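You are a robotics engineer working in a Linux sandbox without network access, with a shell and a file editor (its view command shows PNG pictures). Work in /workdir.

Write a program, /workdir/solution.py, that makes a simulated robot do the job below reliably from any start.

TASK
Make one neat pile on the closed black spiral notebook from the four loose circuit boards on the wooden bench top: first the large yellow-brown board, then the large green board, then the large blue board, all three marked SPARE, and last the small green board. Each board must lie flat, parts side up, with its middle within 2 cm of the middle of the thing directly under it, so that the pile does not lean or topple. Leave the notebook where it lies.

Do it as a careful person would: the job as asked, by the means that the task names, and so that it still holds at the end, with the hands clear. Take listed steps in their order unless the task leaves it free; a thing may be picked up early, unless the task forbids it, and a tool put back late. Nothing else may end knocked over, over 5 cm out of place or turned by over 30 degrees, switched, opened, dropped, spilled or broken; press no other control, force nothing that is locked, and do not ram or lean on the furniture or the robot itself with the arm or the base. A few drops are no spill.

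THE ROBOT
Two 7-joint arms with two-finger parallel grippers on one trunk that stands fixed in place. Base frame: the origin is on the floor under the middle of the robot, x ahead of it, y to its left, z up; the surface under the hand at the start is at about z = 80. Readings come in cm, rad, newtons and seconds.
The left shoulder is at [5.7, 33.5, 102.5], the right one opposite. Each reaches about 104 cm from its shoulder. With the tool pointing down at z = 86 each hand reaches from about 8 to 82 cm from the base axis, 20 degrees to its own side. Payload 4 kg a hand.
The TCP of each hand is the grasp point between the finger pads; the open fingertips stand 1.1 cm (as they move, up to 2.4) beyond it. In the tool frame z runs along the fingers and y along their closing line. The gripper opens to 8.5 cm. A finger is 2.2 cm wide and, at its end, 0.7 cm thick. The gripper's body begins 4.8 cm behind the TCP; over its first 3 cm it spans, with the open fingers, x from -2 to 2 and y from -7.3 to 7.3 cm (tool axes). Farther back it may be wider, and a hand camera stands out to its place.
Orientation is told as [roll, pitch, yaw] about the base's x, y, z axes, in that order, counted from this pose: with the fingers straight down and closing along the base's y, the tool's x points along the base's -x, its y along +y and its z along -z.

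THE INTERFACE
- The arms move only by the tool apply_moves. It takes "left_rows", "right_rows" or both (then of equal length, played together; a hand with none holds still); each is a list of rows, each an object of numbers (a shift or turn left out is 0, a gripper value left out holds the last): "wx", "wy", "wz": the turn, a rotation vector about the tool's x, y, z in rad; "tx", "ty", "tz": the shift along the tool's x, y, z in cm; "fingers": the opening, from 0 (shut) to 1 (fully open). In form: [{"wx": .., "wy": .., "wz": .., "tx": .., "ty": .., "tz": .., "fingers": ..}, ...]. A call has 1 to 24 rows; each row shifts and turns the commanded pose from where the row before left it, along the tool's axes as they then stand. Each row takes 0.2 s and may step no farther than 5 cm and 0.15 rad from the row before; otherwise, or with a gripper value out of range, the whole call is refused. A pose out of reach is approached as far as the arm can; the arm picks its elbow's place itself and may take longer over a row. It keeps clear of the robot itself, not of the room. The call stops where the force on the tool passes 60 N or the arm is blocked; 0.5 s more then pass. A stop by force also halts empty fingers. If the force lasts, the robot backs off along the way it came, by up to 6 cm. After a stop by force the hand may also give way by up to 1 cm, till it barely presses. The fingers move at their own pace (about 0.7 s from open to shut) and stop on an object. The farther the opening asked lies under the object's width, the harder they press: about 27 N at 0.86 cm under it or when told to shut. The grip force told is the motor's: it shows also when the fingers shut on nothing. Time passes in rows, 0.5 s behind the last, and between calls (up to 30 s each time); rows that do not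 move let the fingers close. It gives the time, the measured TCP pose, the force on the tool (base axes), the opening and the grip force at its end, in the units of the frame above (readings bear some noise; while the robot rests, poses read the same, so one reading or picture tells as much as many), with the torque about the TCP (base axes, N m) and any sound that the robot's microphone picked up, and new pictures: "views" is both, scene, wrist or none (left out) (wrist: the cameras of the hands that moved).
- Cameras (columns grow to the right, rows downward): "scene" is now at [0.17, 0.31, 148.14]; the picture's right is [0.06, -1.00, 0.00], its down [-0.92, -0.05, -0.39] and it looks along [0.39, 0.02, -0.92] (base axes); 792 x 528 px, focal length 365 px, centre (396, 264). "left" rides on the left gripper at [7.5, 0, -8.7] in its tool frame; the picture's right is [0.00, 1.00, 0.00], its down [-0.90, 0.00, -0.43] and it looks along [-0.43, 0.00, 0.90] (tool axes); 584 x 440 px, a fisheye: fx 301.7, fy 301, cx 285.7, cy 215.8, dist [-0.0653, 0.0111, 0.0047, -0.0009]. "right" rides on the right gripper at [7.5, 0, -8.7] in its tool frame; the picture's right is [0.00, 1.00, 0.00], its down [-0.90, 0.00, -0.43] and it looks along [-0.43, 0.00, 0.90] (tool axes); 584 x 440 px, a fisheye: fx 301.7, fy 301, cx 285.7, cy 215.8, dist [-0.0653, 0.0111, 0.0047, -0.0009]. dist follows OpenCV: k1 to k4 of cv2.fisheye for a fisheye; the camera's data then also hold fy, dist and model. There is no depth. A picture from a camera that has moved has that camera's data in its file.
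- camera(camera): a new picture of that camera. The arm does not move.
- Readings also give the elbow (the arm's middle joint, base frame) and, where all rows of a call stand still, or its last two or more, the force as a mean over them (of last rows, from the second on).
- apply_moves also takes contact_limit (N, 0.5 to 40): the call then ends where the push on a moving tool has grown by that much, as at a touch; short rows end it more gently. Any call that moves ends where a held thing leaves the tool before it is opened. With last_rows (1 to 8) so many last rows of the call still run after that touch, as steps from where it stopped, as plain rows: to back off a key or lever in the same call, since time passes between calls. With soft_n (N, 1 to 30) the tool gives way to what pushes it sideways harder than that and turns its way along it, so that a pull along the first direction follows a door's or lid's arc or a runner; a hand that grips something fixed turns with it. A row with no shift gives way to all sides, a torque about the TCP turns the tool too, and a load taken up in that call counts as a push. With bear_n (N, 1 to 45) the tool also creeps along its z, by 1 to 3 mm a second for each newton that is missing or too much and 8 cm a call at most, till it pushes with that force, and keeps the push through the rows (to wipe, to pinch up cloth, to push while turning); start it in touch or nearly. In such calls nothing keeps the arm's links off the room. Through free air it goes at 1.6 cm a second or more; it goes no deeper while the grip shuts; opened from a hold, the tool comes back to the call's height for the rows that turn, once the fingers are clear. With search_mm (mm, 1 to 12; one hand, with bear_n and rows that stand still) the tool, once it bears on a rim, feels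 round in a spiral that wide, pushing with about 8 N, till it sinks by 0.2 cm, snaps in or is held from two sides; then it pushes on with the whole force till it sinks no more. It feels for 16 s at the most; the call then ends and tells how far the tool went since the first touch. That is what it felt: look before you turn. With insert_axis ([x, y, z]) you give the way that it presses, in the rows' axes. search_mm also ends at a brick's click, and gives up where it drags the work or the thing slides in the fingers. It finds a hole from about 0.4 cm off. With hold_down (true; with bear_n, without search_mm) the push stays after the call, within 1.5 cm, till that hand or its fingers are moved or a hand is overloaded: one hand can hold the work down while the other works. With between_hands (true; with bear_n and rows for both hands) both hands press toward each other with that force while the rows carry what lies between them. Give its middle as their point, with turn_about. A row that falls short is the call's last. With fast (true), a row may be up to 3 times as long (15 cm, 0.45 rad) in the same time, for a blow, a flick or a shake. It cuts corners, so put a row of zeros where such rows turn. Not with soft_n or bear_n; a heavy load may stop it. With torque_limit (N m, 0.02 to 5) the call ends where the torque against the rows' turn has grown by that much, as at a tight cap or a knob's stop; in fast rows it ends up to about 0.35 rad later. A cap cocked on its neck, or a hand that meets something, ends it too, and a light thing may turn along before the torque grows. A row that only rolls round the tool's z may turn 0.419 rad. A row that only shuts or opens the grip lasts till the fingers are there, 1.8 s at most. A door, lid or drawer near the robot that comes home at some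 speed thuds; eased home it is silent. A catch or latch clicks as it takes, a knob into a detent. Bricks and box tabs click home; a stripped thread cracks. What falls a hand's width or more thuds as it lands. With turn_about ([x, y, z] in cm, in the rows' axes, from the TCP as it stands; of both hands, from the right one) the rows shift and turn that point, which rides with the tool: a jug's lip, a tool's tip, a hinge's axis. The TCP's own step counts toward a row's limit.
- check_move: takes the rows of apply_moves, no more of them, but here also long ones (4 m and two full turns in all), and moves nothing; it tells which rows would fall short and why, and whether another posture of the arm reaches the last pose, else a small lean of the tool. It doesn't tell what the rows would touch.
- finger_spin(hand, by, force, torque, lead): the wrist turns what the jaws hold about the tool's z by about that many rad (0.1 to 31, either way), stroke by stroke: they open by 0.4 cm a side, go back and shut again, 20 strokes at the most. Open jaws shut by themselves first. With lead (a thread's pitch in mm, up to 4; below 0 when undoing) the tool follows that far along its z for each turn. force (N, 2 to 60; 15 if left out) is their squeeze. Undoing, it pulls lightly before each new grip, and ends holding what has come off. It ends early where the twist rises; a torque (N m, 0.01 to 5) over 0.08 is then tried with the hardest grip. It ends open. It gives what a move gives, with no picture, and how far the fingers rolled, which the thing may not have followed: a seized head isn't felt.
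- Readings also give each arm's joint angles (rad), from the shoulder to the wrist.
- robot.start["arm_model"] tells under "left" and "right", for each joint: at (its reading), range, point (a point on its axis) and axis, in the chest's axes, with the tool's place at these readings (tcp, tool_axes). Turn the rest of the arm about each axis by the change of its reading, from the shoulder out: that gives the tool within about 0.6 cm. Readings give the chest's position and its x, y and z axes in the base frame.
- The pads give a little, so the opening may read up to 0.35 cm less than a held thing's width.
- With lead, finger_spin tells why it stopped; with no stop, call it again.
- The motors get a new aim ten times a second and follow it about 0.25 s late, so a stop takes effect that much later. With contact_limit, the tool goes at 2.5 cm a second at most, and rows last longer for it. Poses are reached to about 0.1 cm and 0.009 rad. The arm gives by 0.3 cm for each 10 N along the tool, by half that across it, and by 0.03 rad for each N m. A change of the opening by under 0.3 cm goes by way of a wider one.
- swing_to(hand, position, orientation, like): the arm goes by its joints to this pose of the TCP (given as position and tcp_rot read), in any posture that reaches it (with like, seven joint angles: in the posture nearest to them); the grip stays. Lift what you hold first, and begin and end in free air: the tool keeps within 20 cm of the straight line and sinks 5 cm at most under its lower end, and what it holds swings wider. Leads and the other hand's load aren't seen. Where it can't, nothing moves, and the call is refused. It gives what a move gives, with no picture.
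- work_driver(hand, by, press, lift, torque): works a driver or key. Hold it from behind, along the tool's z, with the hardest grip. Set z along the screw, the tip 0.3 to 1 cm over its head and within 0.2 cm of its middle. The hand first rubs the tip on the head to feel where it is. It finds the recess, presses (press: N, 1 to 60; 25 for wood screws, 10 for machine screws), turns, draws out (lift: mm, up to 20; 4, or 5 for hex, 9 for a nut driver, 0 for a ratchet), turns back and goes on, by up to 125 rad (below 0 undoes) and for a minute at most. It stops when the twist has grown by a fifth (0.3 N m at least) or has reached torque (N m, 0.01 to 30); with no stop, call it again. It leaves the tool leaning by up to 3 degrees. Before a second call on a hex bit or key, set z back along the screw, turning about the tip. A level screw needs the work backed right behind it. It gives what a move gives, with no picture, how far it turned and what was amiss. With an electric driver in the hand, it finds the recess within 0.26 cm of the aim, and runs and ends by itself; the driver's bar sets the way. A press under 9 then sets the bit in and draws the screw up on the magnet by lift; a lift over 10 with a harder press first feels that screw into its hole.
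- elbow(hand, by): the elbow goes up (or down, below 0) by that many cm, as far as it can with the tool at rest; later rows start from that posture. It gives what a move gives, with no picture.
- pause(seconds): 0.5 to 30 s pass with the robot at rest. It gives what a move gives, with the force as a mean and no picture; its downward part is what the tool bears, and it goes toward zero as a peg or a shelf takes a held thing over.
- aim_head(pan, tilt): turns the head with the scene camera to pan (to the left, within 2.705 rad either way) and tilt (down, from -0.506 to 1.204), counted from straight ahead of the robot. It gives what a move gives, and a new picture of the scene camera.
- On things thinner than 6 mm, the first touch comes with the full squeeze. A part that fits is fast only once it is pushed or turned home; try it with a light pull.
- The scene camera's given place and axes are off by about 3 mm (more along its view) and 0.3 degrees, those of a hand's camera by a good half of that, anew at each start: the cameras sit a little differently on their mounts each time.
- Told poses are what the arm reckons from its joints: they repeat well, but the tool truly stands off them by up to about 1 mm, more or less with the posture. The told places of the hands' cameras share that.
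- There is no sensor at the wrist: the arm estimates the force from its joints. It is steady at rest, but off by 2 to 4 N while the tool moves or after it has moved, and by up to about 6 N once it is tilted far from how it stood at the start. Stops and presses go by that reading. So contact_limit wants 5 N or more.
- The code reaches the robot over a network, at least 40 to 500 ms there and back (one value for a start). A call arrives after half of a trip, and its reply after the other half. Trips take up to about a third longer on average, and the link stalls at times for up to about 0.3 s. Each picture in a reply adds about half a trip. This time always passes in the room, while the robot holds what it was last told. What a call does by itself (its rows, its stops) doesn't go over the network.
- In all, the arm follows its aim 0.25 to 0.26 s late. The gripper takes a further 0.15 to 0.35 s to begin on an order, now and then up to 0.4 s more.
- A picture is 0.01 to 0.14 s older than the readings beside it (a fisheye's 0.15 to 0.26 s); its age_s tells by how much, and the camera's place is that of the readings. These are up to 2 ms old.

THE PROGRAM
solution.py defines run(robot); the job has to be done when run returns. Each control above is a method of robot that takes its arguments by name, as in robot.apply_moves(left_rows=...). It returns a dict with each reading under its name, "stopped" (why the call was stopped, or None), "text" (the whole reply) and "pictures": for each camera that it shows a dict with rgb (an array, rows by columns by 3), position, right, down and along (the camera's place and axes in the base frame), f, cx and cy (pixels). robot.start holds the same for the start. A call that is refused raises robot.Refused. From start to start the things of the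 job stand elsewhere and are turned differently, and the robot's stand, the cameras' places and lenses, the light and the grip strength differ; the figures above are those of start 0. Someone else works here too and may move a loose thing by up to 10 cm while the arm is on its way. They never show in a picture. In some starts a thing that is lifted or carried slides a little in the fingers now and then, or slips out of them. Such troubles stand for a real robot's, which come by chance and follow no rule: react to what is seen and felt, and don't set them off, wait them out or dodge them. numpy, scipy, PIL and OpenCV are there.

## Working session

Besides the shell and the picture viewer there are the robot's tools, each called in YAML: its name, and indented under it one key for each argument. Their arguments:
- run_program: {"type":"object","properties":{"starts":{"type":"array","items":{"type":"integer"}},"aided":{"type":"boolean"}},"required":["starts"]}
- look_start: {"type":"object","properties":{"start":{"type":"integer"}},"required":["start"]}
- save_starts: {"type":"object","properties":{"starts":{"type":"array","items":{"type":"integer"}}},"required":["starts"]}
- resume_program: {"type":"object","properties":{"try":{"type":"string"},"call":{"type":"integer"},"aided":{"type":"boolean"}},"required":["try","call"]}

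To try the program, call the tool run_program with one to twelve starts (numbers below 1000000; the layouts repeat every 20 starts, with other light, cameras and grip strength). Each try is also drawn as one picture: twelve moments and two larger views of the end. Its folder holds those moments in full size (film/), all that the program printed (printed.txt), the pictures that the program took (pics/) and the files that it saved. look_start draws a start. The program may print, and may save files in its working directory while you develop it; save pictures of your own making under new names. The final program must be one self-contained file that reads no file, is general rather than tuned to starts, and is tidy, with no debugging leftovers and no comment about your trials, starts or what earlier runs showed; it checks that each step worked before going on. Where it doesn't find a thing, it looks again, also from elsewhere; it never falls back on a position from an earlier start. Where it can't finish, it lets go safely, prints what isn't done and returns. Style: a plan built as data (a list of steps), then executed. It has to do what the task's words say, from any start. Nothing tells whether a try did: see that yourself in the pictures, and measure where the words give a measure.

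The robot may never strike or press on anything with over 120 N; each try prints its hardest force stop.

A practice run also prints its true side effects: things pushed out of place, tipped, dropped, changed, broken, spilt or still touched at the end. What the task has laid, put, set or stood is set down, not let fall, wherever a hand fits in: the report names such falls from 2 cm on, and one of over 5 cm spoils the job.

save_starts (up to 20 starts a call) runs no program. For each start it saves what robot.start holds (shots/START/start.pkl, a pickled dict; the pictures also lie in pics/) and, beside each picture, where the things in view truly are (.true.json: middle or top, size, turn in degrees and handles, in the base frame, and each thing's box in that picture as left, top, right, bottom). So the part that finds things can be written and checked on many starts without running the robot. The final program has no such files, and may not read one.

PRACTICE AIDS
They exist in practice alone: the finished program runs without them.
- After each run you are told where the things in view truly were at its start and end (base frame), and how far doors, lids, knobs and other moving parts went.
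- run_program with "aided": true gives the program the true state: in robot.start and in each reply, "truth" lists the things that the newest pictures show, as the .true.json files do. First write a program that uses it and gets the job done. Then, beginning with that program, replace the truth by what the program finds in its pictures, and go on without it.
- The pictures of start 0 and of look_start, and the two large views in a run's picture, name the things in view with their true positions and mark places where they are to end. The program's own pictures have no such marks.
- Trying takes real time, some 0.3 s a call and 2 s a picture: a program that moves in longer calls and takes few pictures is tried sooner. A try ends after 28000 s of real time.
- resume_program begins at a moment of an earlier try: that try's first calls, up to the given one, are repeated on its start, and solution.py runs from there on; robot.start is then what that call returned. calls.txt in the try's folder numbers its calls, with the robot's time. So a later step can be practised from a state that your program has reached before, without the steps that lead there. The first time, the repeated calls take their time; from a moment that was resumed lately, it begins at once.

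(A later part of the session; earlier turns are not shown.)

run_program:
  starts: [7,8,9,10,11,12]
  aided: true

```text
start 7: the program ran to its end; ended at 158 s after 116 calls; force stops 0; side effects: none; picture: runs/010_start7/film.png
truly, at the start (base frame, cm): spare circuit board middle [54.8, -26.1, 80.9], turned 90.0 degrees; notebook middle [49.4, 0.9, 80.6], turned 176.0 degrees; spare circuit board middle [43.5, 19.9, 80.9], turned 90.0 degrees; spare circuit board middle [55.4, 38.9, 80.9], turned 90.0 degrees; scrap circuit board middle [51.5, -38.1, 80.8], turned 90.0 degrees; long screwdriver middle [72.8, -0.4, 83.2], turned 91.0 degrees; wall mount rail middle [71.8, 29.0, 82.8], turned 92.0 degrees; spares drawer middle [51.7, -2.7, 66.3], slid to 0.0 (shut 0.0, open 28.0)
truly, at the end (base frame, cm): spare circuit board middle [49.1, 0.9, 82.2], turned 177.0 degrees; notebook middle [49.4, 0.9, 80.6], turned 176.0 degrees; spare circuit board middle [49.7, -0.1, 83.9], turned 176.0 degrees; spare circuit board middle [50.5, -0.3, 85.6], turned 176.0 degrees; scrap circuit board middle [51.0, -1.1, 87.2], turned 86.0 degrees; wall mount rail middle [71.8, 29.0, 82.8], turned 92.0 degrees; screw dish middle [68.5, -49.6, 81.0], turned 90.0 degrees; long screwdriver middle [72.8, -0.4, 83.2], turned 91.0 degrees
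truly, parts that move: spares drawer slides from 0 (shut) to 280 (open) mm: 0 at the start, 0 to 0 on the way, 0 at the end; tool drawer slides from 0 (shut) to 280 (open) mm: -0 at the start, -0 to -0 on the way, -0 at the end
The four boards are piled on the notebook.
END 0.30 t0 z82.2 | 1.17 t2 z83.9 | 0.82 t1 z85.6 | 0.94 t1 z87.2

start 8: the program ran to its end; ended at 166 s after 123 calls; force stops 0; side effects: none; picture: runs/010_start8/film.png
truly, at the start (base frame, cm): spare circuit board middle [54.7, -31.7, 80.9], turned 90.0 degrees; notebook middle [48.9, -5.5, 80.6], turned 139.0 degrees; spare circuit board middle [55.0, 14.7, 80.9], turned 90.0 degrees; spare circuit board middle [58.1, 48.7, 80.9], turned 90.0 degrees; scrap circuit board middle [58.1, -52.4, 80.8], turned 90.0 degrees; long screwdriver middle [72.8, -10.4, 83.2], turned 91.0 degrees; spares drawer middle [51.7, -12.7, 66.3], slid to 0.0 (shut 0.0, open 28.0); wall mount rail middle [71.8, 19.0, 82.8], turned 92.0 degrees
truly, at the end (base frame, cm): spare circuit board middle [48.8, -5.4, 82.2], turned 139.0 degrees; notebook middle [48.9, -5.5, 80.6], turned 139.0 degrees; spare circuit board middle [48.7, -6.5, 83.9], turned 139.0 degrees; spare circuit board middle [49.3, -7.3, 85.6], turned 139.0 degrees; scrap circuit board middle [49.2, -8.2, 87.2], turned 49.0 degrees; mains lead plug middle [43.4, 65.1, 84.2], turned 90.0 degrees; wall mount rail middle [71.8, 19.0, 82.8], turned 92.0 degrees; aa battery middle [53.5, 63.0, 80.7], turned 100.0 degrees; long screwdriver middle [72.8, -10.4, 83.2], turned 91.0 degrees; screw dish middle [68.5, -59.6, 81.0], turned 90.0 degrees; tool drawer middle [51.6, 49.7, 66.3], slid to -0.0 (shut 0.0, open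 28.0); test socket switch middle [42.9, 73.1, 83.7], turned to -12.0 degrees (shut -12.0, open 12.0)
truly, parts that move: spares drawer slides from 0 (shut) to 280 (open) mm: 0 at the start, 0 to 0 on the way, 0 at the end; tool drawer slides from 0 (shut) to 280 (open) mm: -0 at the start, -0 to -0 on the way, -0 at the end; test socket switch turns from -12 (shut) to 12 (open) degrees: -12 at the start, -12 to -12 on the way, -12 at the end
The four boards are piled on the notebook.
END 0.14 t0 z82.2 | 1.10 t2 z83.9 | 1.00 t1 z85.6 | 0.91 t1 z87.2

start 9: the program ran to its end; ended at 171 s after 116 calls; force stops 0; side effects: none; picture: runs/010_start9/film.png
truly, at the start (base frame, cm): spare circuit board middle [47.6, -26.0, 80.9], turned 90.0 degrees; notebook middle [49.8, -7.7, 80.6], turned -177.0 degrees; spare circuit board middle [50.3, 14.5, 80.9], turned 90.0 degrees; spare circuit board middle [52.4, 46.4, 80.9], turned 90.0 degrees; scrap circuit board middle [42.0, -47.0, 80.8], turned 90.0 degrees; long screwdriver middle [67.8, -10.4, 83.2], turned 91.0 degrees; wall mount rail middle [66.8, 19.0, 82.8], turned 92.0 degrees; spares drawer middle [46.7, -12.7, 66.3], slid to 0.0 (shut 0.0, open 28.0)
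truly, at the end (base frame, cm): spare circuit board middle [49.7, -7.8, 82.2], turned 3.0 degrees; notebook middle [49.8, -7.7, 80.6], turned -177.0 degrees; spare circuit board middle [49.0, -6.9, 83.9], turned 2.0 degrees; spare circuit board middle [48.3, -6.9, 85.6], turned 2.0 degrees; scrap circuit board middle [47.7, -6.3, 87.2], turned 93.0 degrees; wall mount rail middle [66.8, 19.0, 82.8], turned 92.0 degrees; long screwdriver middle [67.8, -10.4, 83.2], turned 91.0 degrees; aa battery middle [48.5, 63.0, 80.7], turned 100.0 degrees; mains lead plug middle [38.4, 65.1, 84.2], turned 90.0 degrees; screw dish middle [63.5, -59.6, 81.0], turned 90.0 degrees; clear fuse middle [55.0, 65.5, 80.3], turned 115.0 degrees; tool drawer middle [46.6, 49.7, 66.3], slid to -0.0 (shut 0.0, open 28.0); aa battery middle [66.0, 66.5, 80.7], turned 165.0 degrees
truly, parts that move: spares drawer slides from 0 (shut) to 280 (open) mm: 0 at the start, 0 to 0 on the way, 0 at the end; tool drawer slides from 0 (shut) to 280 (open) mm: -0 at the start, -0 to -0 on the way, -0 at the end; test socket switch turns from -12 (shut) to 12 (open) degrees: -12 at the start, -12 to -12 on the way, -12 at the end
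The four boards are piled on the notebook.
END 0.14 t0 z82.2 | 1.14 t2 z83.9 | 0.70 t1 z85.6 | 0.85 t1 z87.2

start 10: the program ran to its end; ended at 215 s after 118 calls; force stops 0; side effects: none; picture: runs/010_start10/film.png
truly, at the start (base frame, cm): spare circuit board middle [48.1, -15.9, 80.9], turned 90.0 degrees; notebook middle [46.8, 7.9, 80.6], turned -157.0 degrees; spare circuit board middle [47.5, 33.8, 80.9], turned 90.0 degrees; spare circuit board middle [56.4, 49.8, 80.9], turned 90.0 degrees; scrap circuit board middle [41.5, -44.2, 80.8], turned 90.0 degrees; wall mount rail middle [71.8, 24.0, 82.8], turned 92.0 degrees; aa battery middle [53.5, 68.0, 80.7], turned 100.0 degrees; mains lead plug middle [43.4, 70.1, 84.2], turned 90.0 degrees; clear fuse middle [60.0, 70.5, 80.3], turned 115.0 degrees; tool drawer middle [51.7, 54.7, 66.3], slid to -0.0 (shut 0.0, open 28.0); aa battery middle [71.0, 71.5, 80.7], turned 165.0 degrees; test socket switch middle [42.9, 78.1, 83.7], turned to -12.0 degrees (shut -12.0, open 12.0); mains lead connector middle [65.5, 77.0, 80.7], turned -110.0 degrees; spares drawer middle [51.7, -7.7, 66.3], slid to 0.0 (shut 0.0, open 28.0); long screwdriver middle [72.8, -5.4, 83.2], turned 91.0 degrees
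truly, at the end (base frame, cm): spare circuit board middle [46.3, 7.8, 82.2], turned 23.0 degrees; notebook middle [46.8, 7.9, 80.6], turned -157.0 degrees; spare circuit board middle [45.4, 8.3, 83.9], turned 23.0 degrees; spare circuit board middle [44.7, 8.1, 85.6], turned 23.0 degrees; scrap circuit board middle [44.1, 8.7, 87.2], turned 112.0 degrees; wall mount rail middle [71.8, 24.0, 82.8], turned 92.0 degrees; screw dish middle [68.5, -54.6, 81.0], turned 90.0 degrees; long screwdriver middle [72.8, -5.4, 83.2], turned 91.0 degrees; mains lead plug middle [43.4, 70.1, 84.2], turned 90.0 degrees; aa battery middle [53.5, 68.0, 80.7], turned 100.0 degrees
truly, parts that move: tool drawer slides from 0 (shut) to 280 (open) mm: -0 at the start, -0 to -0 on the way, -0 at the end; test socket switch turns from -12 (shut) to 12 (open) degrees: -12 at the start, -12 to -12 on the way, -12 at the end; spares drawer slides from 0 (shut) to 280 (open) mm: 0 at the start, 0 to 0 on the way, 0 at the end
The four boards are piled on the notebook.
END 0.51 t0 z82.2 | 1.03 t2 z83.9 | 0.73 t1 z85.6 | 0.85 t1 z87.2

start 11: the program ran to its end; ended at 215 s after 117 calls; force stops 0; side effects: none; picture: runs/010_start11/film.png
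truly, at the start (base frame, cm): spare circuit board middle [52.0, -26.7, 80.9], turned 90.0 degrees; notebook middle [46.5, -4.6, 80.6], turned -15.0 degrees; spare circuit board middle [44.1, 18.1, 80.9], turned 90.0 degrees; spare circuit board middle [57.4, 50.0, 80.9], turned 90.0 degrees; scrap circuit board middle [44.2, -55.9, 80.8], turned 90.0 degrees; long screwdriver middle [72.8, -10.4, 83.2], turned 91.0 degrees; spares drawer middle [51.7, -12.7, 66.3], slid to 0.0 (shut 0.0, open 28.0); wall mount rail middle [71.8, 19.0, 82.8], turned 92.0 degrees
truly, at the end (base frame, cm): spare circuit board middle [46.8, -4.6, 82.2], turned 165.0 degrees; notebook middle [46.5, -4.6, 80.6], turned -15.0 degrees; spare circuit board middle [47.2, -5.7, 83.9], turned 165.0 degrees; spare circuit board middle [47.9, -6.1, 85.6], turned 165.0 degrees; scrap circuit board middle [48.2, -6.9, 87.2], turned 75.0 degrees; mains lead plug middle [43.4, 65.1, 84.2], turned 90.0 degrees; wall mount rail middle [71.8, 19.0, 82.8], turned 92.0 degrees; aa battery middle [53.5, 63.0, 80.7], turned 100.0 degrees; long screwdriver middle [72.8, -10.4, 83.2], turned 91.0 degrees; screw dish middle [68.5, -59.6, 81.0], turned 90.0 degrees; tool drawer middle [51.6, 49.7, 66.3], slid to -0.0 (shut 0.0, open 28.0); test socket switch middle [42.9, 73.1, 83.7], turned to -12.0 degrees (shut -12.0, open 12.0)
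truly, parts that move: spares drawer slides from 0 (shut) to 280 (open) mm: 0 at the start, 0 to 0 on the way, 0 at the end; tool drawer slides from 0 (shut) to 280 (open) mm: -0 at the start, -0 to -0 on the way, -0 at the end; test socket switch turns from -12 (shut) to 12 (open) degrees: -12 at the start, -12 to -12 on the way, -12 at the end
The four boards are piled on the notebook.
END 0.30 t0 z82.2 | 1.17 t2 z83.9 | 0.81 t1 z85.6 | 0.85 t1 z87.2

start 12: the program ran to its end; ended at 160 s after 118 calls; force stops 0; side effects: none; picture: runs/010_start12/film.png
truly, at the start (base frame, cm): spare circuit board middle [46.5, -15.9, 80.9], turned 90.0 degrees; notebook middle [41.1, 4.4, 80.6], turned 92.0 degrees; spare circuit board middle [45.3, 31.6, 80.9], turned 90.0 degrees; spare circuit board middle [51.2, 49.5, 80.9], turned 90.0 degrees; scrap circuit board middle [47.4, -32.7, 80.8], turned 90.0 degrees; long screwdriver middle [67.8, -0.4, 83.2], turned 91.0 degrees; wall mount rail middle [66.8, 29.0, 82.8], turned 92.0 degrees; spares drawer middle [46.7, -2.7, 66.3], slid to 0.0 (shut 0.0, open 28.0)
truly, at the end (base frame, cm): spare circuit board middle [41.0, 4.4, 82.2], turned 93.0 degrees; notebook middle [41.1, 4.4, 80.6], turned 92.0 degrees; spare circuit board middle [40.0, 3.8, 83.9], turned 92.0 degrees; spare circuit board middle [39.9, 3.1, 85.6], turned 92.0 degrees; scrap circuit board middle [39.1, 2.5, 87.2], turned 1.0 degrees; wall mount rail middle [66.8, 29.0, 82.8], turned 92.0 degrees; screw dish middle [63.5, -49.6, 81.0], turned 90.0 degrees; long screwdriver middle [67.8, -0.4, 83.2], turned 91.0 degrees; repair slip middle [79.0, -48.5, 80.1], its own corners [[81.2, -54.6, 80.0], [85.5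, -48.4, 80.0], [76.9, -42.4, 80.0], [72.6, -48.5, 80.0]], 100% lying open
truly, parts that move: spares drawer slides from 0 (shut) to 280 (open) mm: 0 at the start, 0 to 0 on the way, 0 at the end; tool drawer slides from 0 (shut) to 280 (open) mm: -0 at the start, -0 to -0 on the way, -0 at the end; test socket switch turns from -12 (shut) to 12 (open) degrees: -12 at the start, -12 to -12 on the way, -12 at the end
The four boards are piled on the notebook.
END 0.10 t0 z82.2 | 1.17 t2 z83.9 | 0.71 t1 z85.6 | 1.00 t1 z87.2
```

View /workdir/runs/010_start10/film.png

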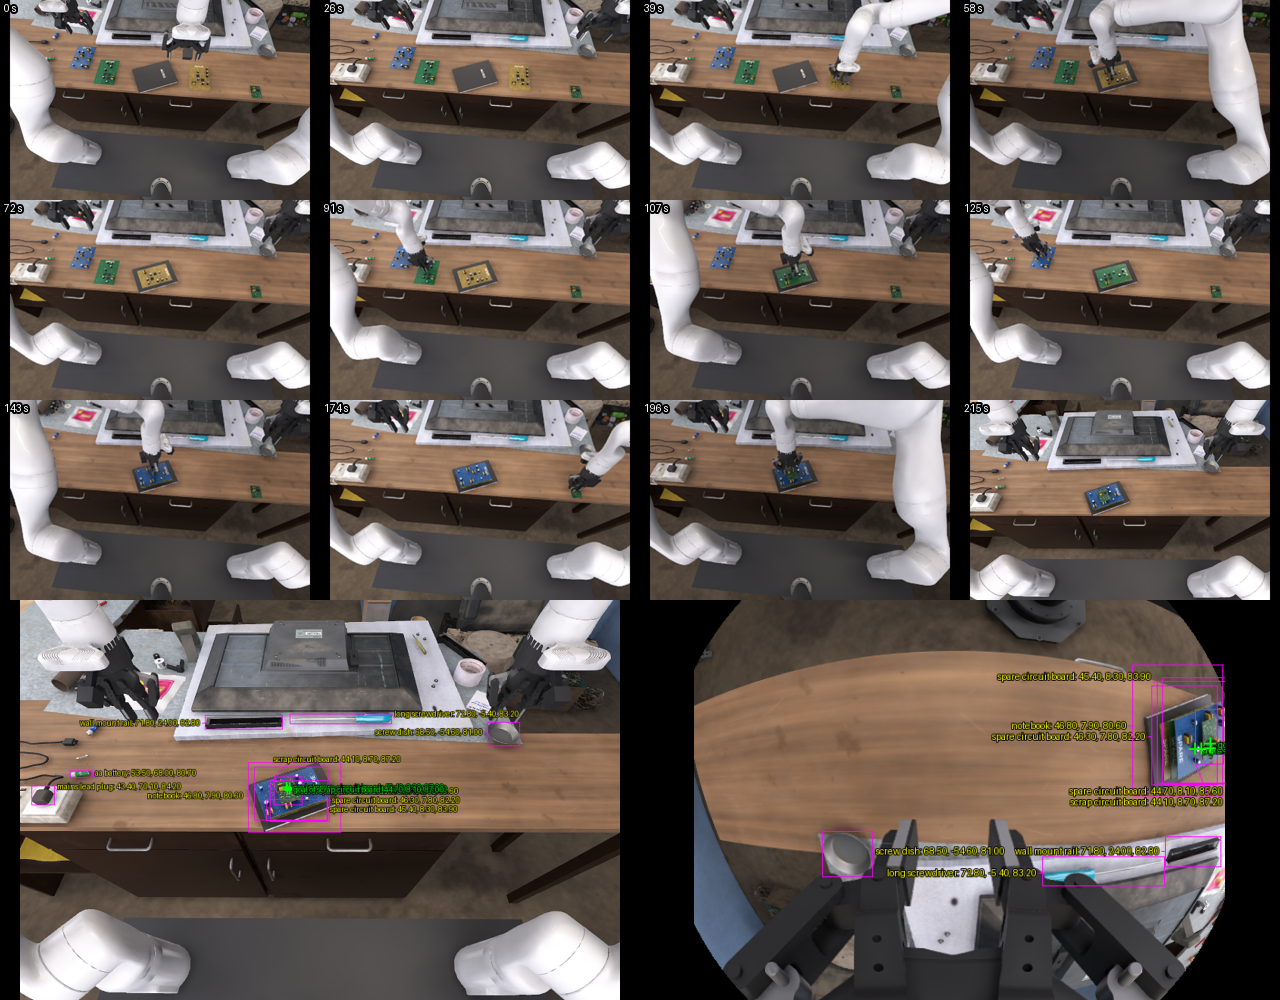

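```bash
cd /workdir; cut -c1-170 runs/010_start10/dev.txt
```

```text
  rest left True [-0.812, 0.52, -1.239, 1.41, 0.49, 1.553, 2.749] None
  rest right True [-0.822, 0.518, -1.246, 1.415, 0.487, 1.546, 2.752] None
  v3 c9 t30 spot/inspect   noteb  seen 0.79 o 0.93 p 0.74 @ 46.3   8.0 80.00  -67 t0.0 err -0.48  0.07  0.02 yaw -179.9 tilt 0.0/0
  v4 c11 t33 spot/inspect   yello  seen 1.00 o 1.00 p 1.00 @ 48.1 -15.9 79.91    0 t0.4 err -0.00  0.02 -0.09 yaw  0.1 tilt 0.4/0
  v5 c13 t35 spot/reach_for yello  seen 0.62 o 1.00 p 0.94 @ 48.1 -15.8 79.98    0 t0.3 err -0.03  0.05 -0.02 yaw  0.1 tilt 0.3/0
  v6 c18 t43 pick_up/transfer yello  seen 0.50 o 0.98 p 0.89 @ 48.0 -15.8 80.00    0 t0.2 err -0.05  0.06  0.00 yaw  0.1 tilt 0.2/0
  v7 c21 t46 in_hand/_inh   yello  seen 0.50 o 0.98 p 0.86 @ 48.0 -15.8 82.83    0 t0.4 err -0.07  0.05  0.03 yaw  0.1 tilt 0.4/0
  hold large yello handle at 0.02 0.06 -0.37 tilt 0.1 yaw 0.2 w 1.20
  v8 c23 t48 in_hand/_inh   yello  seen 0.50 o 0.98 p 0.86 @ 46.3 -12.6 82.85    0 t0.1 err -0.11  0.07  0.05 yaw  0.0 tilt 0.1/0
  hold large yello handle at -0.00 0.05 -0.36 tilt 0.1 yaw 0.2 w 1.20
  v9 c25 t53 in_hand/_inh   yello  seen 0.51 o 1.00 p 0.89 @ 46.3   8.1 82.80  -67 t0.5 err -0.09  0.16  0.00 yaw  0.4 tilt 0.5/0
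  hold large yello handle at -0.16 0.02 -0.38 tilt 0.6 yaw 0.2 w 1.20
  v10 c28 t58 in_hand/_inh   yello  seen 0.51 o 1.00 p 0.86 @ 46.3   7.9 81.29  -67 t0.2 err -0.04  0.15 -0.01 yaw -0.1 tilt 0.2/0
  hold large yello handle at -0.11 0.03 -0.38 tilt 0.7 yaw 0.2 w 1.20
  v11 c33 t64 spot/inspect   yello  seen 1.00 o 1.00 p 1.00 @ 46.3   8.0 81.31  -67 t0.1 err -0.04  0.15  0.01 yaw -0.1 tilt 0.1/0
  v11 c33 t64 spot/check_base noteb  seen 0.69 o 0.73 p 0.58 @ 46.3   8.0 80.00  -67 t0.0 err -0.49  0.11  0.02 yaw -179.9 tilt 0.0/0
  rest right True [-0.817, 0.52, -1.241, 1.412, 0.489, 1.552, 2.751] None
  v12 c37 t76 spot/inspect   yello  seen 1.00 o 1.00 p 0.97 @ 46.2   7.5 81.47  -67 t0.2 err -0.07 -0.29  0.17 yaw -0.2 tilt 0.2/0
  v13 c39 t80 spot/inspect   green  seen 1.00 o 1.00 p 0.96 @ 47.6  33.7 79.97   -0 t0.3 err  0.10 -0.12 -0.07 yaw -0.2 tilt 0.3/0
  v14 c41 t82 spot/reach_for green  seen 0.67 o 1.00 p 0.93 @ 47.5  33.7 80.01   -0 t0.1 err  0.03 -0.15 -0.03 yaw -0.2 tilt 0.1/0
  v15 c46 t90 pick_up/transfer green  seen 0.55 o 1.00 p 0.93 @ 47.5  33.6 80.02   -0 t0.0 err  0.01 -0.16 -0.02 yaw -0.2 tilt 0.0/0
  v16 c49 t93 in_hand/_inh   green  seen 0.55 o 1.00 p 0.89 @ 47.4  33.5 82.91   -0 t0.1 err  0.05 -0.17  0.07 yaw -0.3 tilt 0.1/0
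  hold large green handle at 0.14 0.14 -0.08 tilt 0.4 yaw 179.8 w 0.92
  v17 c51 t96 in_hand/_inh   green  seen 0.55 o 1.00 p 0.96 @ 45.2  25.1 82.87   -0 t0.2 err  0.04 -0.11  0.03 yaw -0.2 tilt 0.2/0
  hold large green handle at 0.14 0.09 -0.09 tilt 0.3 yaw 179.8 w 0.92
  v18 c53 t100 in_hand/_inh   green  seen 0.55 o 1.00 p 0.89 @ 45.3   8.0 84.90  -67 t0.7 err -0.18 -0.19  0.06 yaw -0.1 tilt 0.7/0
  hold large green handle at 0.07 0.18 -0.03 tilt 0.6 yaw 179.8 w 0.92
  v19 c56 t105 in_hand/_inh   green  seen 0.55 o 1.00 p 0.93 @ 45.2   8.1 83.13  -68 t0.7 err -0.15 -0.18  0.09 yaw  0.3 tilt 0.7/2
  hold large green handle at 0.04 0.17 0.01 tilt 0.7 yaw 179.6 w 0.92
  v20 c61 t111 spot/inspect   green  seen 1.00 o 0.95 p 0.91 @ 45.3   8.1 83.06  -67 t2.5 err -0.08 -0.20  0.02 yaw -0.3 tilt 2.5/2
  v20 c61 t111 check_base/stack yello  seen 1.00 o 0.73 p 0.32 @ 45.3   7.9 83.77  -67 t6.4 err -0.17 -0.41  0.77 yaw -0.1 tilt 6.4/2
  v21 c63 t113 spot/inspect   green  seen 1.00 o 0.92 p 0.94 @ 45.3   8.1 83.06  -67 t2.5 err -0.08 -0.22  0.02 yaw -0.3 tilt 2.5/2
  v22 c65 t116 spot/inspect   blue   seen 0.89 o 0.97 p 0.91 @ 56.6  49.7 79.95   -0 t0.4 err  0.15 -0.12 -0.08 yaw -0.2 tilt 0.4/0
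  v23 c67 t118 spot/reach_for blue   seen 0.67 o 0.97 p 0.84 @ 56.5  49.6 80.00   -0 t0.3 err  0.05 -0.15 -0.03 yaw -0.1 tilt 0.3/0
  v24 c72 t126 pick_up/transfer blue   seen 0.52 o 1.00 p 0.80 @ 56.5  49.6 79.99   -0 t0.4 err  0.06 -0.16 -0.04 yaw -0.2 tilt 0.4/0
  v25 c75 t130 in_hand/_inh   blue   seen 0.55 o 1.00 p 0.82 @ 56.4  49.5 82.83   -0 t0.6 err  0.04 -0.18  0.00 yaw -0.2 tilt 0.6/0
  hold large blue  handle at -0.01 0.09 -0.11 tilt 0.4 yaw 179.8 w 1.88
  v26 c77 t134 in_hand/_inh   blue   seen 0.55 o 1.00 p 0.82 @ 44.4  25.7 82.93   -1 t0.3 err -0.02 -0.12  0.01 yaw  0.3 tilt 0.3/0
  hold large blue  handle at 0.00 0.08 -0.03 tilt 0.4 yaw 179.8 w 1.88
  v27 c79 t138 in_hand/_inh   blue   seen 0.55 o 1.00 p 0.85 @ 44.6   7.8 86.54  -67 t1.2 err -0.13 -0.26  0.12 yaw  0.1 tilt 1.2/1
  hold large blue  handle at -0.08 0.15 0.02 tilt 0.9 yaw 179.9 w 1.88
  v28 c82 t143 in_hand/_inh   blue   seen 0.55 o 1.00 p 0.88 @ 44.6   7.9 84.86  -67 t0.9 err -0.10 -0.20  0.14 yaw -0.4 tilt 0.9/1
  hold large blue  handle at -0.09 0.18 0.01 tilt 1.3 yaw 179.8 w 1.88
  v29 c87 t149 spot/inspect   blue   seen 1.00 o 0.95 p 0.90 @ 44.7   7.9 84.71  -68 t0.8 err -0.05 -0.23 -0.01 yaw -0.5 tilt 0.8/1
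  v29 c87 t149 check_base/stack green  seen 1.00 o 0.86 p 0.16 @ 44.8   7.8 85.12  -67 t1.1 err  0.08 -0.28  0.38 yaw -0.1 tilt 1.1/1
  rest left True [-0.824, 0.517, -1.246, 1.417, 0.487, 1.543, 2.747] None
  v30 c91 t164 spot/inspect   blue   seen 1.00 o 0.93 p 0.89 @ 44.8   8.3 84.67  -67 t1.3 err  0.11  0.20 -0.06 yaw -0.2 tilt 1.3/1
  v31 c93 t168 spot/inspect   small  seen 1.00 o 0.98 p 0.91 @ 41.6 -44.0 79.78    0 t2.1 err  0.16  0.17 -0.24 yaw  0.2 tilt 2.1/0
  v32 c95 t170 spot/reach_for small  seen 0.77 o 0.98 p 0.76 @ 41.6 -44.0 79.91    0 t0.4 err  0.15  0.15 -0.11 yaw  0.2 tilt 0.4/0
  v33 c100 t177 pick_up/transfer small  seen 0.73 o 0.97 p 0.77 @ 41.6 -44.0 79.90    0 t1.0 err  0.09  0.16 -0.12 yaw  0.1 tilt 1.0/0
  v34 c103 t181 in_hand/_inh   small  seen 0.48 o 1.00 p 0.80 @ 41.6 -44.0 82.82    1 t0.9 err  0.07  0.14 -0.20 yaw  0.6 tilt 0.9/0
  hold small green handle at 0.14 -0.15 -0.39 tilt 0.6 yaw -179.5 w 1.88
  v35 c105 t185 in_hand/_inh   small  seen 0.49 o 0.98 p 0.78 @ 43.9  -7.1 82.93    1 t0.2 err  0.01  0.12 -0.19 yaw  0.3 tilt 0.2/1
  hold small green handle at 0.12 -0.12 -0.39 tilt 0.7 yaw -179.2 w 1.88
  v36 c107 t189 in_hand/_inh   small  seen 0.49 o 1.00 p 0.80 @ 44.2   8.7 87.97   23 t0.4 err  0.04  0.16 -0.15 yaw  0.6 tilt 0.4/1
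  hold small green handle at 0.10 -0.12 -0.41 tilt 1.1 yaw -179.2 w 1.88
  v37 c110 t194 in_hand/_inh   small  seen 0.49 o 1.00 p 0.80 @ 44.2   8.8 86.27   23 t2.6 err  0.13  0.09 -0.15 yaw  0.8 tilt 2.6/1
  hold small green handle at -0.04 -0.11 -0.30 tilt 2.3 yaw -179.3 w 1.88
  v38 c115 t200 spot/inspect   small  seen 1.00 o 0.98 p 0.91 @ 44.2   8.9 86.19   22 t1.6 err  0.08  0.16 -0.23 yaw  0.4 tilt 1.6/1
  v38 c115 t200 check_base/stack blue   seen 1.00 o 0.95 p 0.70 @ 44.8   8.3 84.68  -67 t0.9 err  0.12  0.22 -0.04 yaw -0.3 tilt 0.9/1
  rest right True [-0.822, 0.52, -1.248, 1.415, 0.49, 1.548, 2.747] None
The four boards are piled on the notebook.
END 0.51 t0 z82.2 | 1.03 t2 z83.9 | 0.73 t1 z85.6 | 0.85 t1 z87.2
```

run_program:
  starts: [13,14,15,16,17,18,19,0,1,2]
  aided: true

```text
start 13: the program ran to its end; ended at 208 s after 124 calls; force stops 0; side effects: none; picture: runs/011_start13/film.png
truly, at the start (base frame, cm): spare circuit board middle [48.3, -25.8, 80.9], turned 90.0 degrees; notebook middle [45.7, -5.0, 80.6], turned 93.0 degrees; spare circuit board middle [47.7, 10.6, 80.9], turned 90.0 degrees; spare circuit board middle [51.4, 31.9, 80.9], turned 90.0 degrees; scrap circuit board middle [46.4, -49.7, 80.8], turned 90.0 degrees; wall mount rail middle [71.8, 19.0, 82.8], turned 92.0 degrees; long screwdriver middle [72.8, -10.4, 83.2], turned 91.0 degrees
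truly, at the end (base frame, cm): spare circuit board middle [45.7, -4.8, 82.2], turned 93.0 degrees; notebook middle [45.7, -5.0, 80.6], turned 93.0 degrees; spare circuit board middle [44.8, -5.5, 83.9], turned 92.0 degrees; spare circuit board middle [44.7, -6.4, 85.6], turned 93.0 degrees; scrap circuit board middle [44.0, -6.9, 87.2], turned 2.0 degrees; mains lead plug middle [43.4, 65.1, 84.2], turned 90.0 degrees; wall mount rail middle [71.8, 19.0, 82.8], turned 92.0 degrees; aa battery middle [53.5, 63.0, 80.7], turned 100.0 degrees; long screwdriver middle [72.8, -10.4, 83.2], turned 91.0 degrees; screw dish middle [68.5, -59.6, 81.0], turned 90.0 degrees; clear fuse middle [60.0, 65.5, 80.3], turned 115.0 degrees; tool drawer middle [51.6, 49.7, 66.3], slid to -0.0 (shut 0.0, open 28.0); test socket switch middle [42.9, 73.1, 83.7], turned to -12.0 degrees (shut -12.0, open 12.0)
truly, parts that move: tool drawer slides from 0 (shut) to 280 (open) mm: -0 at the start, -0 to -0 on the way, -0 at the end; test socket switch turns from -12 (shut) to 12 (open) degrees: -12 at the start, -12 to -12 on the way, -12 at the end; spares drawer slides from 0 (shut) to 280 (open) mm: 0 at the start, 0 to 0 on the way, 0 at the end
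The four boards are piled on the notebook.
END 0.20 t0 z82.2 | 1.14 t2 z83.9 | 0.91 t1 z85.6 | 0.86 t1 z87.2

start 14: the program ran to its end; ended at 207 s after 117 calls; force stops 0; side effects: none; picture: runs/011_start14/film.png
truly, at the start (base frame, cm): spare circuit board middle [51.4, -12.4, 80.9], turned 90.0 degrees; notebook middle [51.0, 5.0, 80.6], turned 90.0 degrees; spare circuit board middle [50.8, 21.8, 80.9], turned 90.0 degrees; spare circuit board middle [52.4, 43.3, 80.9], turned 90.0 degrees; scrap circuit board middle [51.3, -29.8, 80.8], turned 90.0 degrees; wall mount rail middle [71.8, 29.0, 82.8], turned 92.0 degrees; aa battery middle [53.5, 73.0, 80.7], turned 100.0 degrees; long screwdriver middle [72.8, -0.4, 83.2], turned 91.0 degrees; tool drawer middle [51.6, 59.7, 66.3], slid to -0.0 (shut 0.0, open 28.0); mains lead plug middle [43.4, 75.1, 84.2], turned 90.0 degrees; clear fuse middle [60.0, 75.5, 80.3], turned 115.0 degrees; aa battery middle [71.0, 76.5, 80.7], turned 165.0 degrees; spares drawer middle [51.7, -2.7, 66.3], slid to 0.0 (shut 0.0, open 28.0)
truly, at the end (base frame, cm): spare circuit board middle [50.9, 5.2, 82.2], turned 90.0 degrees; notebook middle [51.0, 5.0, 80.6], turned 90.0 degrees; spare circuit board middle [50.0, 4.6, 83.9], turned 89.0 degrees; spare circuit board middle [49.9, 3.8, 85.6], turned 89.0 degrees; scrap circuit board middle [49.2, 3.4, 87.2], turned 178.0 degrees; wall mount rail middle [71.8, 29.0, 82.8], turned 92.0 degrees; screw dish middle [68.5, -49.6, 81.0], turned 90.0 degrees; long screwdriver middle [72.8, -0.4, 83.2], turned 91.0 degrees
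truly, parts that move: tool drawer slides from 0 (shut) to 280 (open) mm: -0 at the start, -0 to -0 on the way, -0 at the end; spares drawer slides from 0 (shut) to 280 (open) mm: 0 at the start, 0 to 0 on the way, 0 at the end; test socket switch turns from -12 (shut) to 12 (open) degrees: -12 at the start, -12 to -12 on the way, -12 at the end
The four boards are piled on the notebook.
END 0.22 t0 z82.2 | 1.08 t2 z83.9 | 0.81 t1 z85.6 | 0.81 t1 z87.2

start 15: the program ran to its end; ended at 160 s after 118 calls; force stops 0; side effects: none; picture: runs/011_start15/film.png
truly, at the start (base frame, cm): spare circuit board middle [52.4, -24.7, 80.9], turned 90.0 degrees; notebook middle [47.7, 0.0, 80.6], turned -76.0 degrees; spare circuit board middle [45.1, 24.9, 80.9], turned 90.0 degrees; spare circuit board middle [54.7, 37.1, 80.9], turned 90.0 degrees; scrap circuit board middle [52.0, -37.0, 80.8], turned 90.0 degrees; wall mount rail middle [71.8, 24.0, 82.8], turned 92.0 degrees; long screwdriver middle [72.8, -5.4, 83.2], turned 91.0 degrees; spares drawer middle [51.7, -7.7, 66.3], slid to 0.0 (shut 0.0, open 28.0)
truly, at the end (base frame, cm): spare circuit board middle [47.8, -0.2, 82.2], turned 104.0 degrees; notebook middle [47.7, 0.0, 80.6], turned -76.0 degrees; spare circuit board middle [47.1, -1.1, 83.9], turned 103.0 degrees; spare circuit board middle [47.1, -1.9, 85.6], turned 103.0 degrees; scrap circuit board middle [46.4, -2.6, 87.2], turned 13.0 degrees; wall mount rail middle [71.8, 24.0, 82.8], turned 92.0 degrees; screw dish middle [68.5, -54.6, 81.0], turned 90.0 degrees; long screwdriver middle [72.8, -5.4, 83.2], turned 91.0 degrees; mains lead plug middle [43.4, 70.1, 84.2], turned 90.0 degrees; aa battery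 middle [53.5, 68.0, 80.7], turned 100.0 degrees
truly, parts that move: spares drawer slides from 0 (shut) to 280 (open) mm: 0 at the start, 0 to 0 on the way, 0 at the end; tool drawer slides from 0 (shut) to 280 (open) mm: -0 at the start, -0 to -0 on the way, -0 at the end; test socket switch turns from -12 (shut) to 12 (open) degrees: -12 at the start, -12 to -12 on the way, -12 at the end
The four boards are piled on the notebook.
END 0.22 t0 z82.2 | 1.14 t2 z83.9 | 0.80 t1 z85.6 | 0.99 t1 z87.2

start 16: the program ran to its end; ended at 188 s after 116 calls; force stops 0; side effects: none; picture: runs/011_start16/film.png
truly, at the start (base frame, cm): spare circuit board middle [34.9, -14.1, 80.9], turned 90.0 degrees; notebook middle [40.7, 7.7, 80.6], turned -118.0 degrees; spare circuit board middle [40.4, 31.0, 80.9], turned 90.0 degrees; spare circuit board middle [33.9, 47.5, 80.9], turned 90.0 degrees; scrap circuit board middle [50.0, -26.2, 80.8], turned 90.0 degrees; wall mount rail middle [61.8, 29.0, 82.8], turned 92.0 degrees; long screwdriver middle [62.8, -0.4, 83.2], turned 91.0 degrees; spares drawer middle [41.7, -2.7, 66.3], slid to 0.0 (shut 0.0, open 28.0); aa battery middle [43.5, 73.0, 80.7], turned 100.0 degrees; mains lead plug middle [33.4, 75.1, 84.2], turned 90.0 degrees; clear fuse middle [50.0, 75.5, 80.3], turned 115.0 degrees
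truly, at the end (base frame, cm): spare circuit board middle [40.7, 7.4, 82.2], turned 62.0 degrees; notebook middle [40.7, 7.7, 80.6], turned -118.0 degrees; spare circuit board middle [39.7, 7.2, 83.9], turned 62.0 degrees; spare circuit board middle [39.2, 6.6, 85.6], turned 62.0 degrees; scrap circuit board middle [38.4, 6.7, 87.2], turned 152.0 degrees; wall mount rail middle [61.8, 29.0, 82.8], turned 92.0 degrees; screw dish middle [58.5, -49.6, 81.0], turned 90.0 degrees; long screwdriver middle [62.8, -0.4, 83.2], turned 91.0 degrees; repair slip middle [74.0, -48.5, 80.1], its own corners [[76.1, -54.6, 80.0], [80.4, -48.4, 80.0], [71.8, -42.4, 80.0], [67.6, -48.6, 80.0]], 100% lying open
truly, parts that move: spares drawer slides from 0 (shut) to 280 (open) mm: 0 at the start, 0 to 0 on the way, 0 at the end; tool drawer slides from 0 (shut) to 280 (open) mm: -0 at the start, -0 to -0 on the way, -0 at the end; test socket switch turns from -12 (shut) to 12 (open) degrees: -12 at the start, -12 to -12 on the way, -12 at the end
The four boards are piled on the notebook.
END 0.30 t0 z82.2 | 1.02 t2 z83.9 | 0.78 t1 z85.6 | 0.81 t1 z87.2

start 17: the program ran to its end; ended at 176 s after 137 calls; force stops 0; side effects: none; picture: runs/011_start17/film.png
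truly, at the start (base frame, cm): spare circuit board middle [43.1, -27.8, 80.9], turned 90.0 degrees; notebook middle [41.0, -2.7, 80.6], turned 100.0 degrees; spare circuit board middle [36.2, 13.7, 80.9], turned 90.0 degrees; spare circuit board middle [43.3, 51.7, 80.9], turned 90.0 degrees; scrap circuit board middle [31.7, -49.0, 80.8], turned 90.0 degrees; long screwdriver middle [62.8, -5.4, 83.2], turned 91.0 degrees; wall mount rail middle [61.8, 24.0, 82.8], turned 92.0 degrees; mount bolt middle [79.5, -37.5, 82.4], turned 70.0 degrees; spares drawer middle [41.7, -7.7, 66.3], slid to 0.0 (shut 0.0, open 28.0); screw dish middle [58.5, -54.6, 81.0], turned 90.0 degrees; mount bolt middle [82.5, -39.0, 82.4], turned 165.0 degrees
truly, at the end (base frame, cm): spare circuit board middle [41.0, -2.7, 82.2], turned 100.0 degrees; notebook middle [41.0, -2.7, 80.6], turned 100.0 degrees; spare circuit board middle [40.2, -3.5, 83.9], turned 100.0 degrees; spare circuit board middle [40.1, -4.3, 85.6], turned 100.0 degrees; scrap circuit board middle [39.5, -5.1, 87.2], turned 10.0 degrees; wall mount rail middle [61.8, 24.0, 82.8], turned 92.0 degrees; screw dish middle [58.5, -54.6, 81.0], turned 90.0 degrees; long screwdriver middle [62.8, -5.4, 83.2], turned 91.0 degrees; mount bolt middle [79.5, -37.5, 82.4], turned 70.0 degrees; repair slip middle [74.0, -53.5, 80.1], its own corners [[76.2, -59.6, 80.0], [80.5, -53.4, 80.0], [71.9, -47.4, 80.0], [67.6, -53.5, 80.0]], 100% lying open; aa battery middle [43.5, 68.0, 80.7], turned 100.0 degrees; mount bolt middle [82.5, -39.0, 82.4], turned 165.0 degrees; mains lead plug middle [33.4, 70.1, 84.2], turned 90.0 degrees; clear fuse middle [50.0, 70.5, 80.3], turned 115.0 degrees
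truly, parts that move: spares drawer slides from 0 (shut) to 280 (open) mm: 0 at the start, 0 to 0 on the way, 0 at the end; tool drawer slides from 0 (shut) to 280 (open) mm: -0 at the start, -0 to -0 on the way, -0 at the end; test socket switch turns from -12 (shut) to 12 (open) degrees: -12 at the start, -12 to -12 on the way, -12 at the end
Setback: the large blue board has left the jaws
The four boards are piled on the notebook.
END 0.00 t0 z82.2 | 1.13 t2 z83.9 | 0.81 t1 z85.6 | 1.00 t1 z87.2

start 18: the program ran to its end; ended at 229 s after 155 calls; force stops 0; side effects: none; picture: runs/011_start18/film.png
truly, at the start (base frame, cm): spare circuit board middle [39.3, -15.3, 80.9], turned 90.0 degrees; notebook middle [41.9, 5.8, 80.6], turned -53.0 degrees; spare circuit board middle [44.2, 29.4, 80.9], turned 90.0 degrees; spare circuit board middle [47.1, 51.3, 80.9], turned 90.0 degrees; scrap circuit board middle [53.4, -42.6, 80.8], turned 90.0 degrees; wall mount rail middle [66.8, 24.0, 82.8], turned 92.0 degrees; long screwdriver middle [67.8, -5.4, 83.2], turned 91.0 degrees; spares drawer middle [46.7, -7.7, 66.3], slid to 0.0 (shut 0.0, open 28.0); mains lead plug middle [38.4, 70.1, 84.2], turned 90.0 degrees; aa battery middle [48.5, 68.0, 80.7], turned 100.0 degrees
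truly, at the end (base frame, cm): spare circuit board middle [42.1, 5.7, 82.2], turned 127.0 degrees; notebook middle [41.9, 5.8, 80.6], turned -53.0 degrees; spare circuit board middle [41.7, 4.6, 83.9], turned 127.0 degrees; spare circuit board middle [42.1, 3.8, 85.6], turned 127.0 degrees; scrap circuit board middle [41.9, 2.9, 87.2], turned 37.0 degrees; wall mount rail middle [66.8, 24.0, 82.8], turned 92.0 degrees; screw dish middle [63.5, -54.6, 81.0], turned 90.0 degrees; long screwdriver middle [67.8, -5.4, 83.2], turned 91.0 degrees; aa battery middle [48.5, 68.0, 80.7], turned 100.0 degrees; mains lead plug middle [38.4, 70.1, 84.2], turned 90.0 degrees; mount bolt middle [84.5, -37.5, 82.4], turned 70.0 degrees; clear fuse middle [55.0, 70.5, 80.3], turned 115.0 degrees
truly, parts that move: spares drawer slides from 0 (shut) to 280 (open) mm: 0 at the start, 0 to 0 on the way, 0 at the end; tool drawer slides from 0 (shut) to 280 (open) mm: -0 at the start, -0 to -0 on the way, -0 at the end; test socket switch turns from -12 (shut) to 12 (open) degrees: -12 at the start, -12 to -12 on the way, -12 at the end
Setback: the large green board has left the jaws
Setback: the large green board has left the jaws
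The four boards are piled on the notebook.
END 0.22 t0 z82.2 | 1.17 t2 z83.9 | 0.89 t1 z85.6 | 0.92 t1 z87.2

start 19: the program ran to its end; ended at 180 s after 119 calls; force stops 0; side effects: none; picture: runs/011_start19/film.png
truly, at the start (base frame, cm): spare circuit board middle [42.2, -24.3, 80.9], turned 90.0 degrees; notebook middle [35.4, -2.3, 80.6], turned 30.0 degrees; spare circuit board middle [42.4, 18.5, 80.9], turned 90.0 degrees; spare circuit board middle [34.1, 57.9, 80.9], turned 90.0 degrees; scrap circuit board middle [38.4, -42.3, 80.8], turned 90.0 degrees; long screwdriver middle [62.8, -5.4, 83.2], turned 91.0 degrees; wall mount rail middle [61.8, 24.0, 82.8], turned 92.0 degrees; spares drawer middle [41.7, -7.7, 66.3], slid to 0.0 (shut 0.0, open 28.0); television middle [88.8, 5.0, 85.2], turned 90.0 degrees; mount bolt middle [79.5, -37.5, 82.4], turned 70.0 degrees; foam sheet middle [89.5, 0.2, 81.0], turned 90.0 degrees; tool drawer middle [41.7, 54.7, 66.3], slid to -0.0 (shut 0.0, open 28.0)
truly, at the end (base frame, cm): spare circuit board middle [35.5, -2.2, 82.2], turned 30.0 degrees; notebook middle [35.4, -2.3, 80.6], turned 30.0 degrees; spare circuit board middle [34.5, -1.8, 83.9], turned 29.0 degrees; spare circuit board middle [33.8, -2.0, 85.6], turned 29.0 degrees; scrap circuit board middle [33.1, -1.6, 87.2], turned 119.0 degrees; wall mount rail middle [61.8, 24.0, 82.8], turned 92.0 degrees; screw dish middle [58.5, -54.6, 81.0], turned 90.0 degrees; long screwdriver middle [62.8, -5.4, 83.2], turned 91.0 degrees; repair slip middle [74.0, -53.5, 80.1], its own corners [[76.1, -59.6, 80.0], [80.4, -53.4, 80.0], [71.8, -47.4, 80.0], [67.6, -53.6, 80.0]], 100% lying open; aa battery middle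 [43.5, 68.0, 80.7], turned 100.0 degrees; mains lead plug middle [33.4, 70.1, 84.2], turned 90.0 degrees; clear fuse middle [50.0, 70.5, 80.3], turned 115.0 degrees
truly, parts that move: spares drawer slides from 0 (shut) to 280 (open) mm: 0 at the start, 0 to 0 on the way, 0 at the end; tool drawer slides from 0 (shut) to 280 (open) mm: -0 at the start, -0 to -0 on the way, -0 at the end; test socket switch turns from -12 (shut) to 12 (open) degrees: -12 at the start, -12 to -12 on the way, -12 at the end
The four boards are piled on the notebook.
END 0.14 t0 z82.2 | 1.08 t2 z83.9 | 0.73 t1 z85.6 | 0.81 t1 z87.2

start 0: the program ran to its end; ended at 180 s after 118 calls; force stops 0; side effects: none; picture: runs/011_start0/film.png
truly, at the start (base frame, cm): spare circuit board middle [41.6, -25.8, 80.9], turned 90.0 degrees; notebook middle [47.0, 1.3, 80.6], turned 24.0 degrees; spare circuit board middle [46.0, 23.3, 80.9], turned 90.0 degrees; spare circuit board middle [40.7, 49.0, 80.9], turned 90.0 degrees; scrap circuit board middle [39.2, -44.3, 80.8], turned 90.0 degrees; long screwdriver middle [67.8, -10.4, 83.2], turned 91.0 degrees; wall mount rail middle [66.8, 19.0, 82.8], turned 92.0 degrees; spares drawer middle [46.7, -12.7, 66.3], slid to 0.0 (shut 0.0, open 28.0); aa battery middle [48.5, 63.0, 80.7], turned 100.0 degrees; tool drawer middle [46.6, 49.7, 66.3], slid to -0.0 (shut 0.0, open 28.0)
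truly, at the end (base frame, cm): spare circuit board middle [47.3, 1.4, 82.2], turned 24.0 degrees; notebook middle [47.0, 1.3, 80.6], turned 24.0 degrees; spare circuit board middle [46.3, 2.0, 83.9], turned 24.0 degrees; spare circuit board middle [45.6, 1.7, 85.6], turned 25.0 degrees; scrap circuit board middle [45.0, 2.2, 87.2], turned 114.0 degrees; wall mount rail middle [66.8, 19.0, 82.8], turned 92.0 degrees; long screwdriver middle [67.8, -10.4, 83.2], turned 91.0 degrees; aa battery middle [48.5, 63.0, 80.7], turned 100.0 degrees; mains lead plug middle [38.4, 65.1, 84.2], turned 90.0 degrees; screw dish middle [63.5, -59.6, 81.0], turned 90.0 degrees; tool drawer middle [46.6, 49.7, 66.3], slid to -0.0 (shut 0.0, open 28.0); aa battery middle [66.0, 66.5, 80.7], turned 165.0 degrees
truly, parts that move: spares drawer slides from 0 (shut) to 280 (open) mm: 0 at the start, 0 to 0 on the way, 0 at the end; tool drawer slides from 0 (shut) to 280 (open) mm: -0 at the start, -0 to -0 on the way, -0 at the end; test socket switch turns from -12 (shut) to 12 (open) degrees: -12 at the start, -12 to -12 on the way, -12 at the end
The four boards are piled on the notebook.
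END 0.32 t0 z82.2 | 1.17 t2 z83.9 | 0.76 t1 z85.6 | 0.78 t1 z87.2

start 1: the program ran to its end; ended at 174 s after 114 calls; force stops 0; side effects: none; picture: runs/011_start1/film.png
truly, at the start (base frame, cm): spare circuit board middle [46.0, -24.0, 80.9], turned 90.0 degrees; notebook middle [46.1, -2.7, 80.6], turned -125.0 degrees; spare circuit board middle [44.9, 20.9, 80.9], turned 90.0 degrees; spare circuit board middle [42.3, 38.0, 80.9], turned 90.0 degrees; scrap circuit board middle [38.3, -45.2, 80.8], turned 90.0 degrees; wall mount rail middle [66.8, 19.0, 82.8], turned 92.0 degrees; long screwdriver middle [67.8, -10.4, 83.2], turned 91.0 degrees; aa battery middle [48.5, 63.0, 80.7], turned 100.0 degrees; spares drawer middle [46.7, -12.7, 66.3], slid to 0.0 (shut 0.0, open 28.0); tool drawer middle [46.7, 49.7, 66.3], slid to -0.0 (shut 0.0, open 28.0); clear fuse middle [55.0, 65.5, 80.3], turned 115.0 degrees; mains lead plug middle [38.4, 65.1, 84.2], turned 90.0 degrees; aa battery middle [66.0, 66.5, 80.7], turned 165.0 degrees; plastic bag middle [83.9, 54.9, 80.4]
truly, at the end (base frame, cm): spare circuit board middle [46.0, -2.9, 82.2], turned 55.0 degrees; notebook middle [46.1, -2.7, 80.6], turned -125.0 degrees; spare circuit board middle [45.0, -3.0, 83.9], turned 54.0 degrees; spare circuit board middle [44.5, -3.6, 85.6], turned 54.0 degrees; scrap circuit board middle [43.7, -3.5, 87.2], turned 144.0 degrees; wall mount rail middle [66.8, 19.0, 82.8], turned 92.0 degrees; long screwdriver middle [67.8, -10.4, 83.2], turned 91.0 degrees; aa battery middle [48.5, 63.0, 80.7], turned 100.0 degrees; mains lead plug middle [38.4, 65.1, 84.2], turned 90.0 degrees; screw dish middle [63.5, -59.6, 81.0],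 turned 90.0 degrees; clear fuse middle [55.0, 65.5, 80.3], turned 115.0 degrees; tool drawer middle [46.7, 49.7, 66.3], slid to -0.0 (shut 0.0, open 28.0); aa battery middle [66.0, 66.5, 80.7], turned 165.0 degrees
truly, parts that move: spares drawer slides from 0 (shut) to 280 (open) mm: 0 at the start, 0 to 0 on the way, 0 at the end; tool drawer slides from 0 (shut) to 280 (open) mm: -0 at the start, -0 to -0 on the way, -0 at the end; test socket switch turns from -12 (shut) to 12 (open) degrees: -12 at the start, -12 to -12 on the way, -12 at the end
The four boards are piled on the notebook.
END 0.22 t0 z82.2 | 1.00 t2 z83.9 | 0.78 t1 z85.6 | 0.81 t1 z87.2

start 2: the program ran to its end; ended at 193 s after 116 calls; force stops 0; side effects: none; picture: runs/011_start2/film.png
truly, at the start (base frame, cm): spare circuit board middle [42.9, -30.8, 80.9], turned 90.0 degrees; notebook middle [46.8, 1.9, 80.6], turned -23.0 degrees; spare circuit board middle [48.7, 25.2, 80.9], turned 90.0 degrees; spare circuit board middle [49.3, 62.7, 80.9], turned 90.0 degrees; scrap circuit board middle [41.0, -42.2, 80.8], turned 90.0 degrees; wall mount rail middle [66.8, 29.0, 82.8], turned 92.0 degrees; long screwdriver middle [67.8, -0.4, 83.2], turned 91.0 degrees; spares drawer middle [46.7, -2.7, 66.3], slid to 0.0 (shut 0.0, open 28.0)
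truly, at the end (base frame, cm): spare circuit board middle [46.9, 1.8, 82.2], turned 157.0 degrees; notebook middle [46.8, 1.9, 80.6], turned -23.0 degrees; spare circuit board middle [47.2, 0.6, 83.9], turned 158.0 degrees; spare circuit board middle [47.9, 0.1, 85.6], turned 157.0 degrees; scrap circuit board middle [48.1, -0.9, 87.2], turned 68.0 degrees; wall mount rail middle [66.8, 29.0, 82.8], turned 92.0 degrees; screw dish middle [63.5, -49.6, 81.0], turned 90.0 degrees; long screwdriver middle [67.8, -0.4, 83.2], turned 91.0 degrees; repair slip middle [79.0, -48.5, 80.1], its own corners [[81.1, -54.6, 80.0], [85.4, -48.4, 80.0], [76.8, -42.4, 80.0], [72.6, -48.6, 80.0]], 100% lying open
truly, parts that move: spares drawer slides from 0 (shut) to 280 (open) mm: 0 at the start, 0 to 0 on the way, 0 at the end; tool drawer slides from 0 (shut) to 280 (open) mm: -0 at the start, -0 to -0 on the way, -0 at the end; test socket switch turns from -12 (shut) to 12 (open) degrees: -12 at the start, -12 to -12 on the way, -12 at the end
The four boards are piled on the notebook.
END 0.14 t0 z82.2 | 1.24 t2 z83.9 | 0.86 t1 z85.6 | 1.02 t1 z87.2
```

```bash
cd /workdir; grep -h "check_base/stack" runs/009_*/dev.txt runs/01[01]_*/dev.txt | awk '{print $5,$7,$9,$11, $(NF-8),$(NF-7),$(NF-6),$(NF-5),$(NF-4)}' | sort | column -c 200; grep -E "Setback|STOP|SOUND" runs/01[01]_*/dev.txt | cut -c1-200
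```

```text
runs/011_start17/dev.txt:Setback: the large blue board has left the jaws
runs/011_start18/dev.txt:Setback: the large green board has left the jaws
runs/011_start18/dev.txt:Setback: the large green board has left the jawsbash: column: command not found
```

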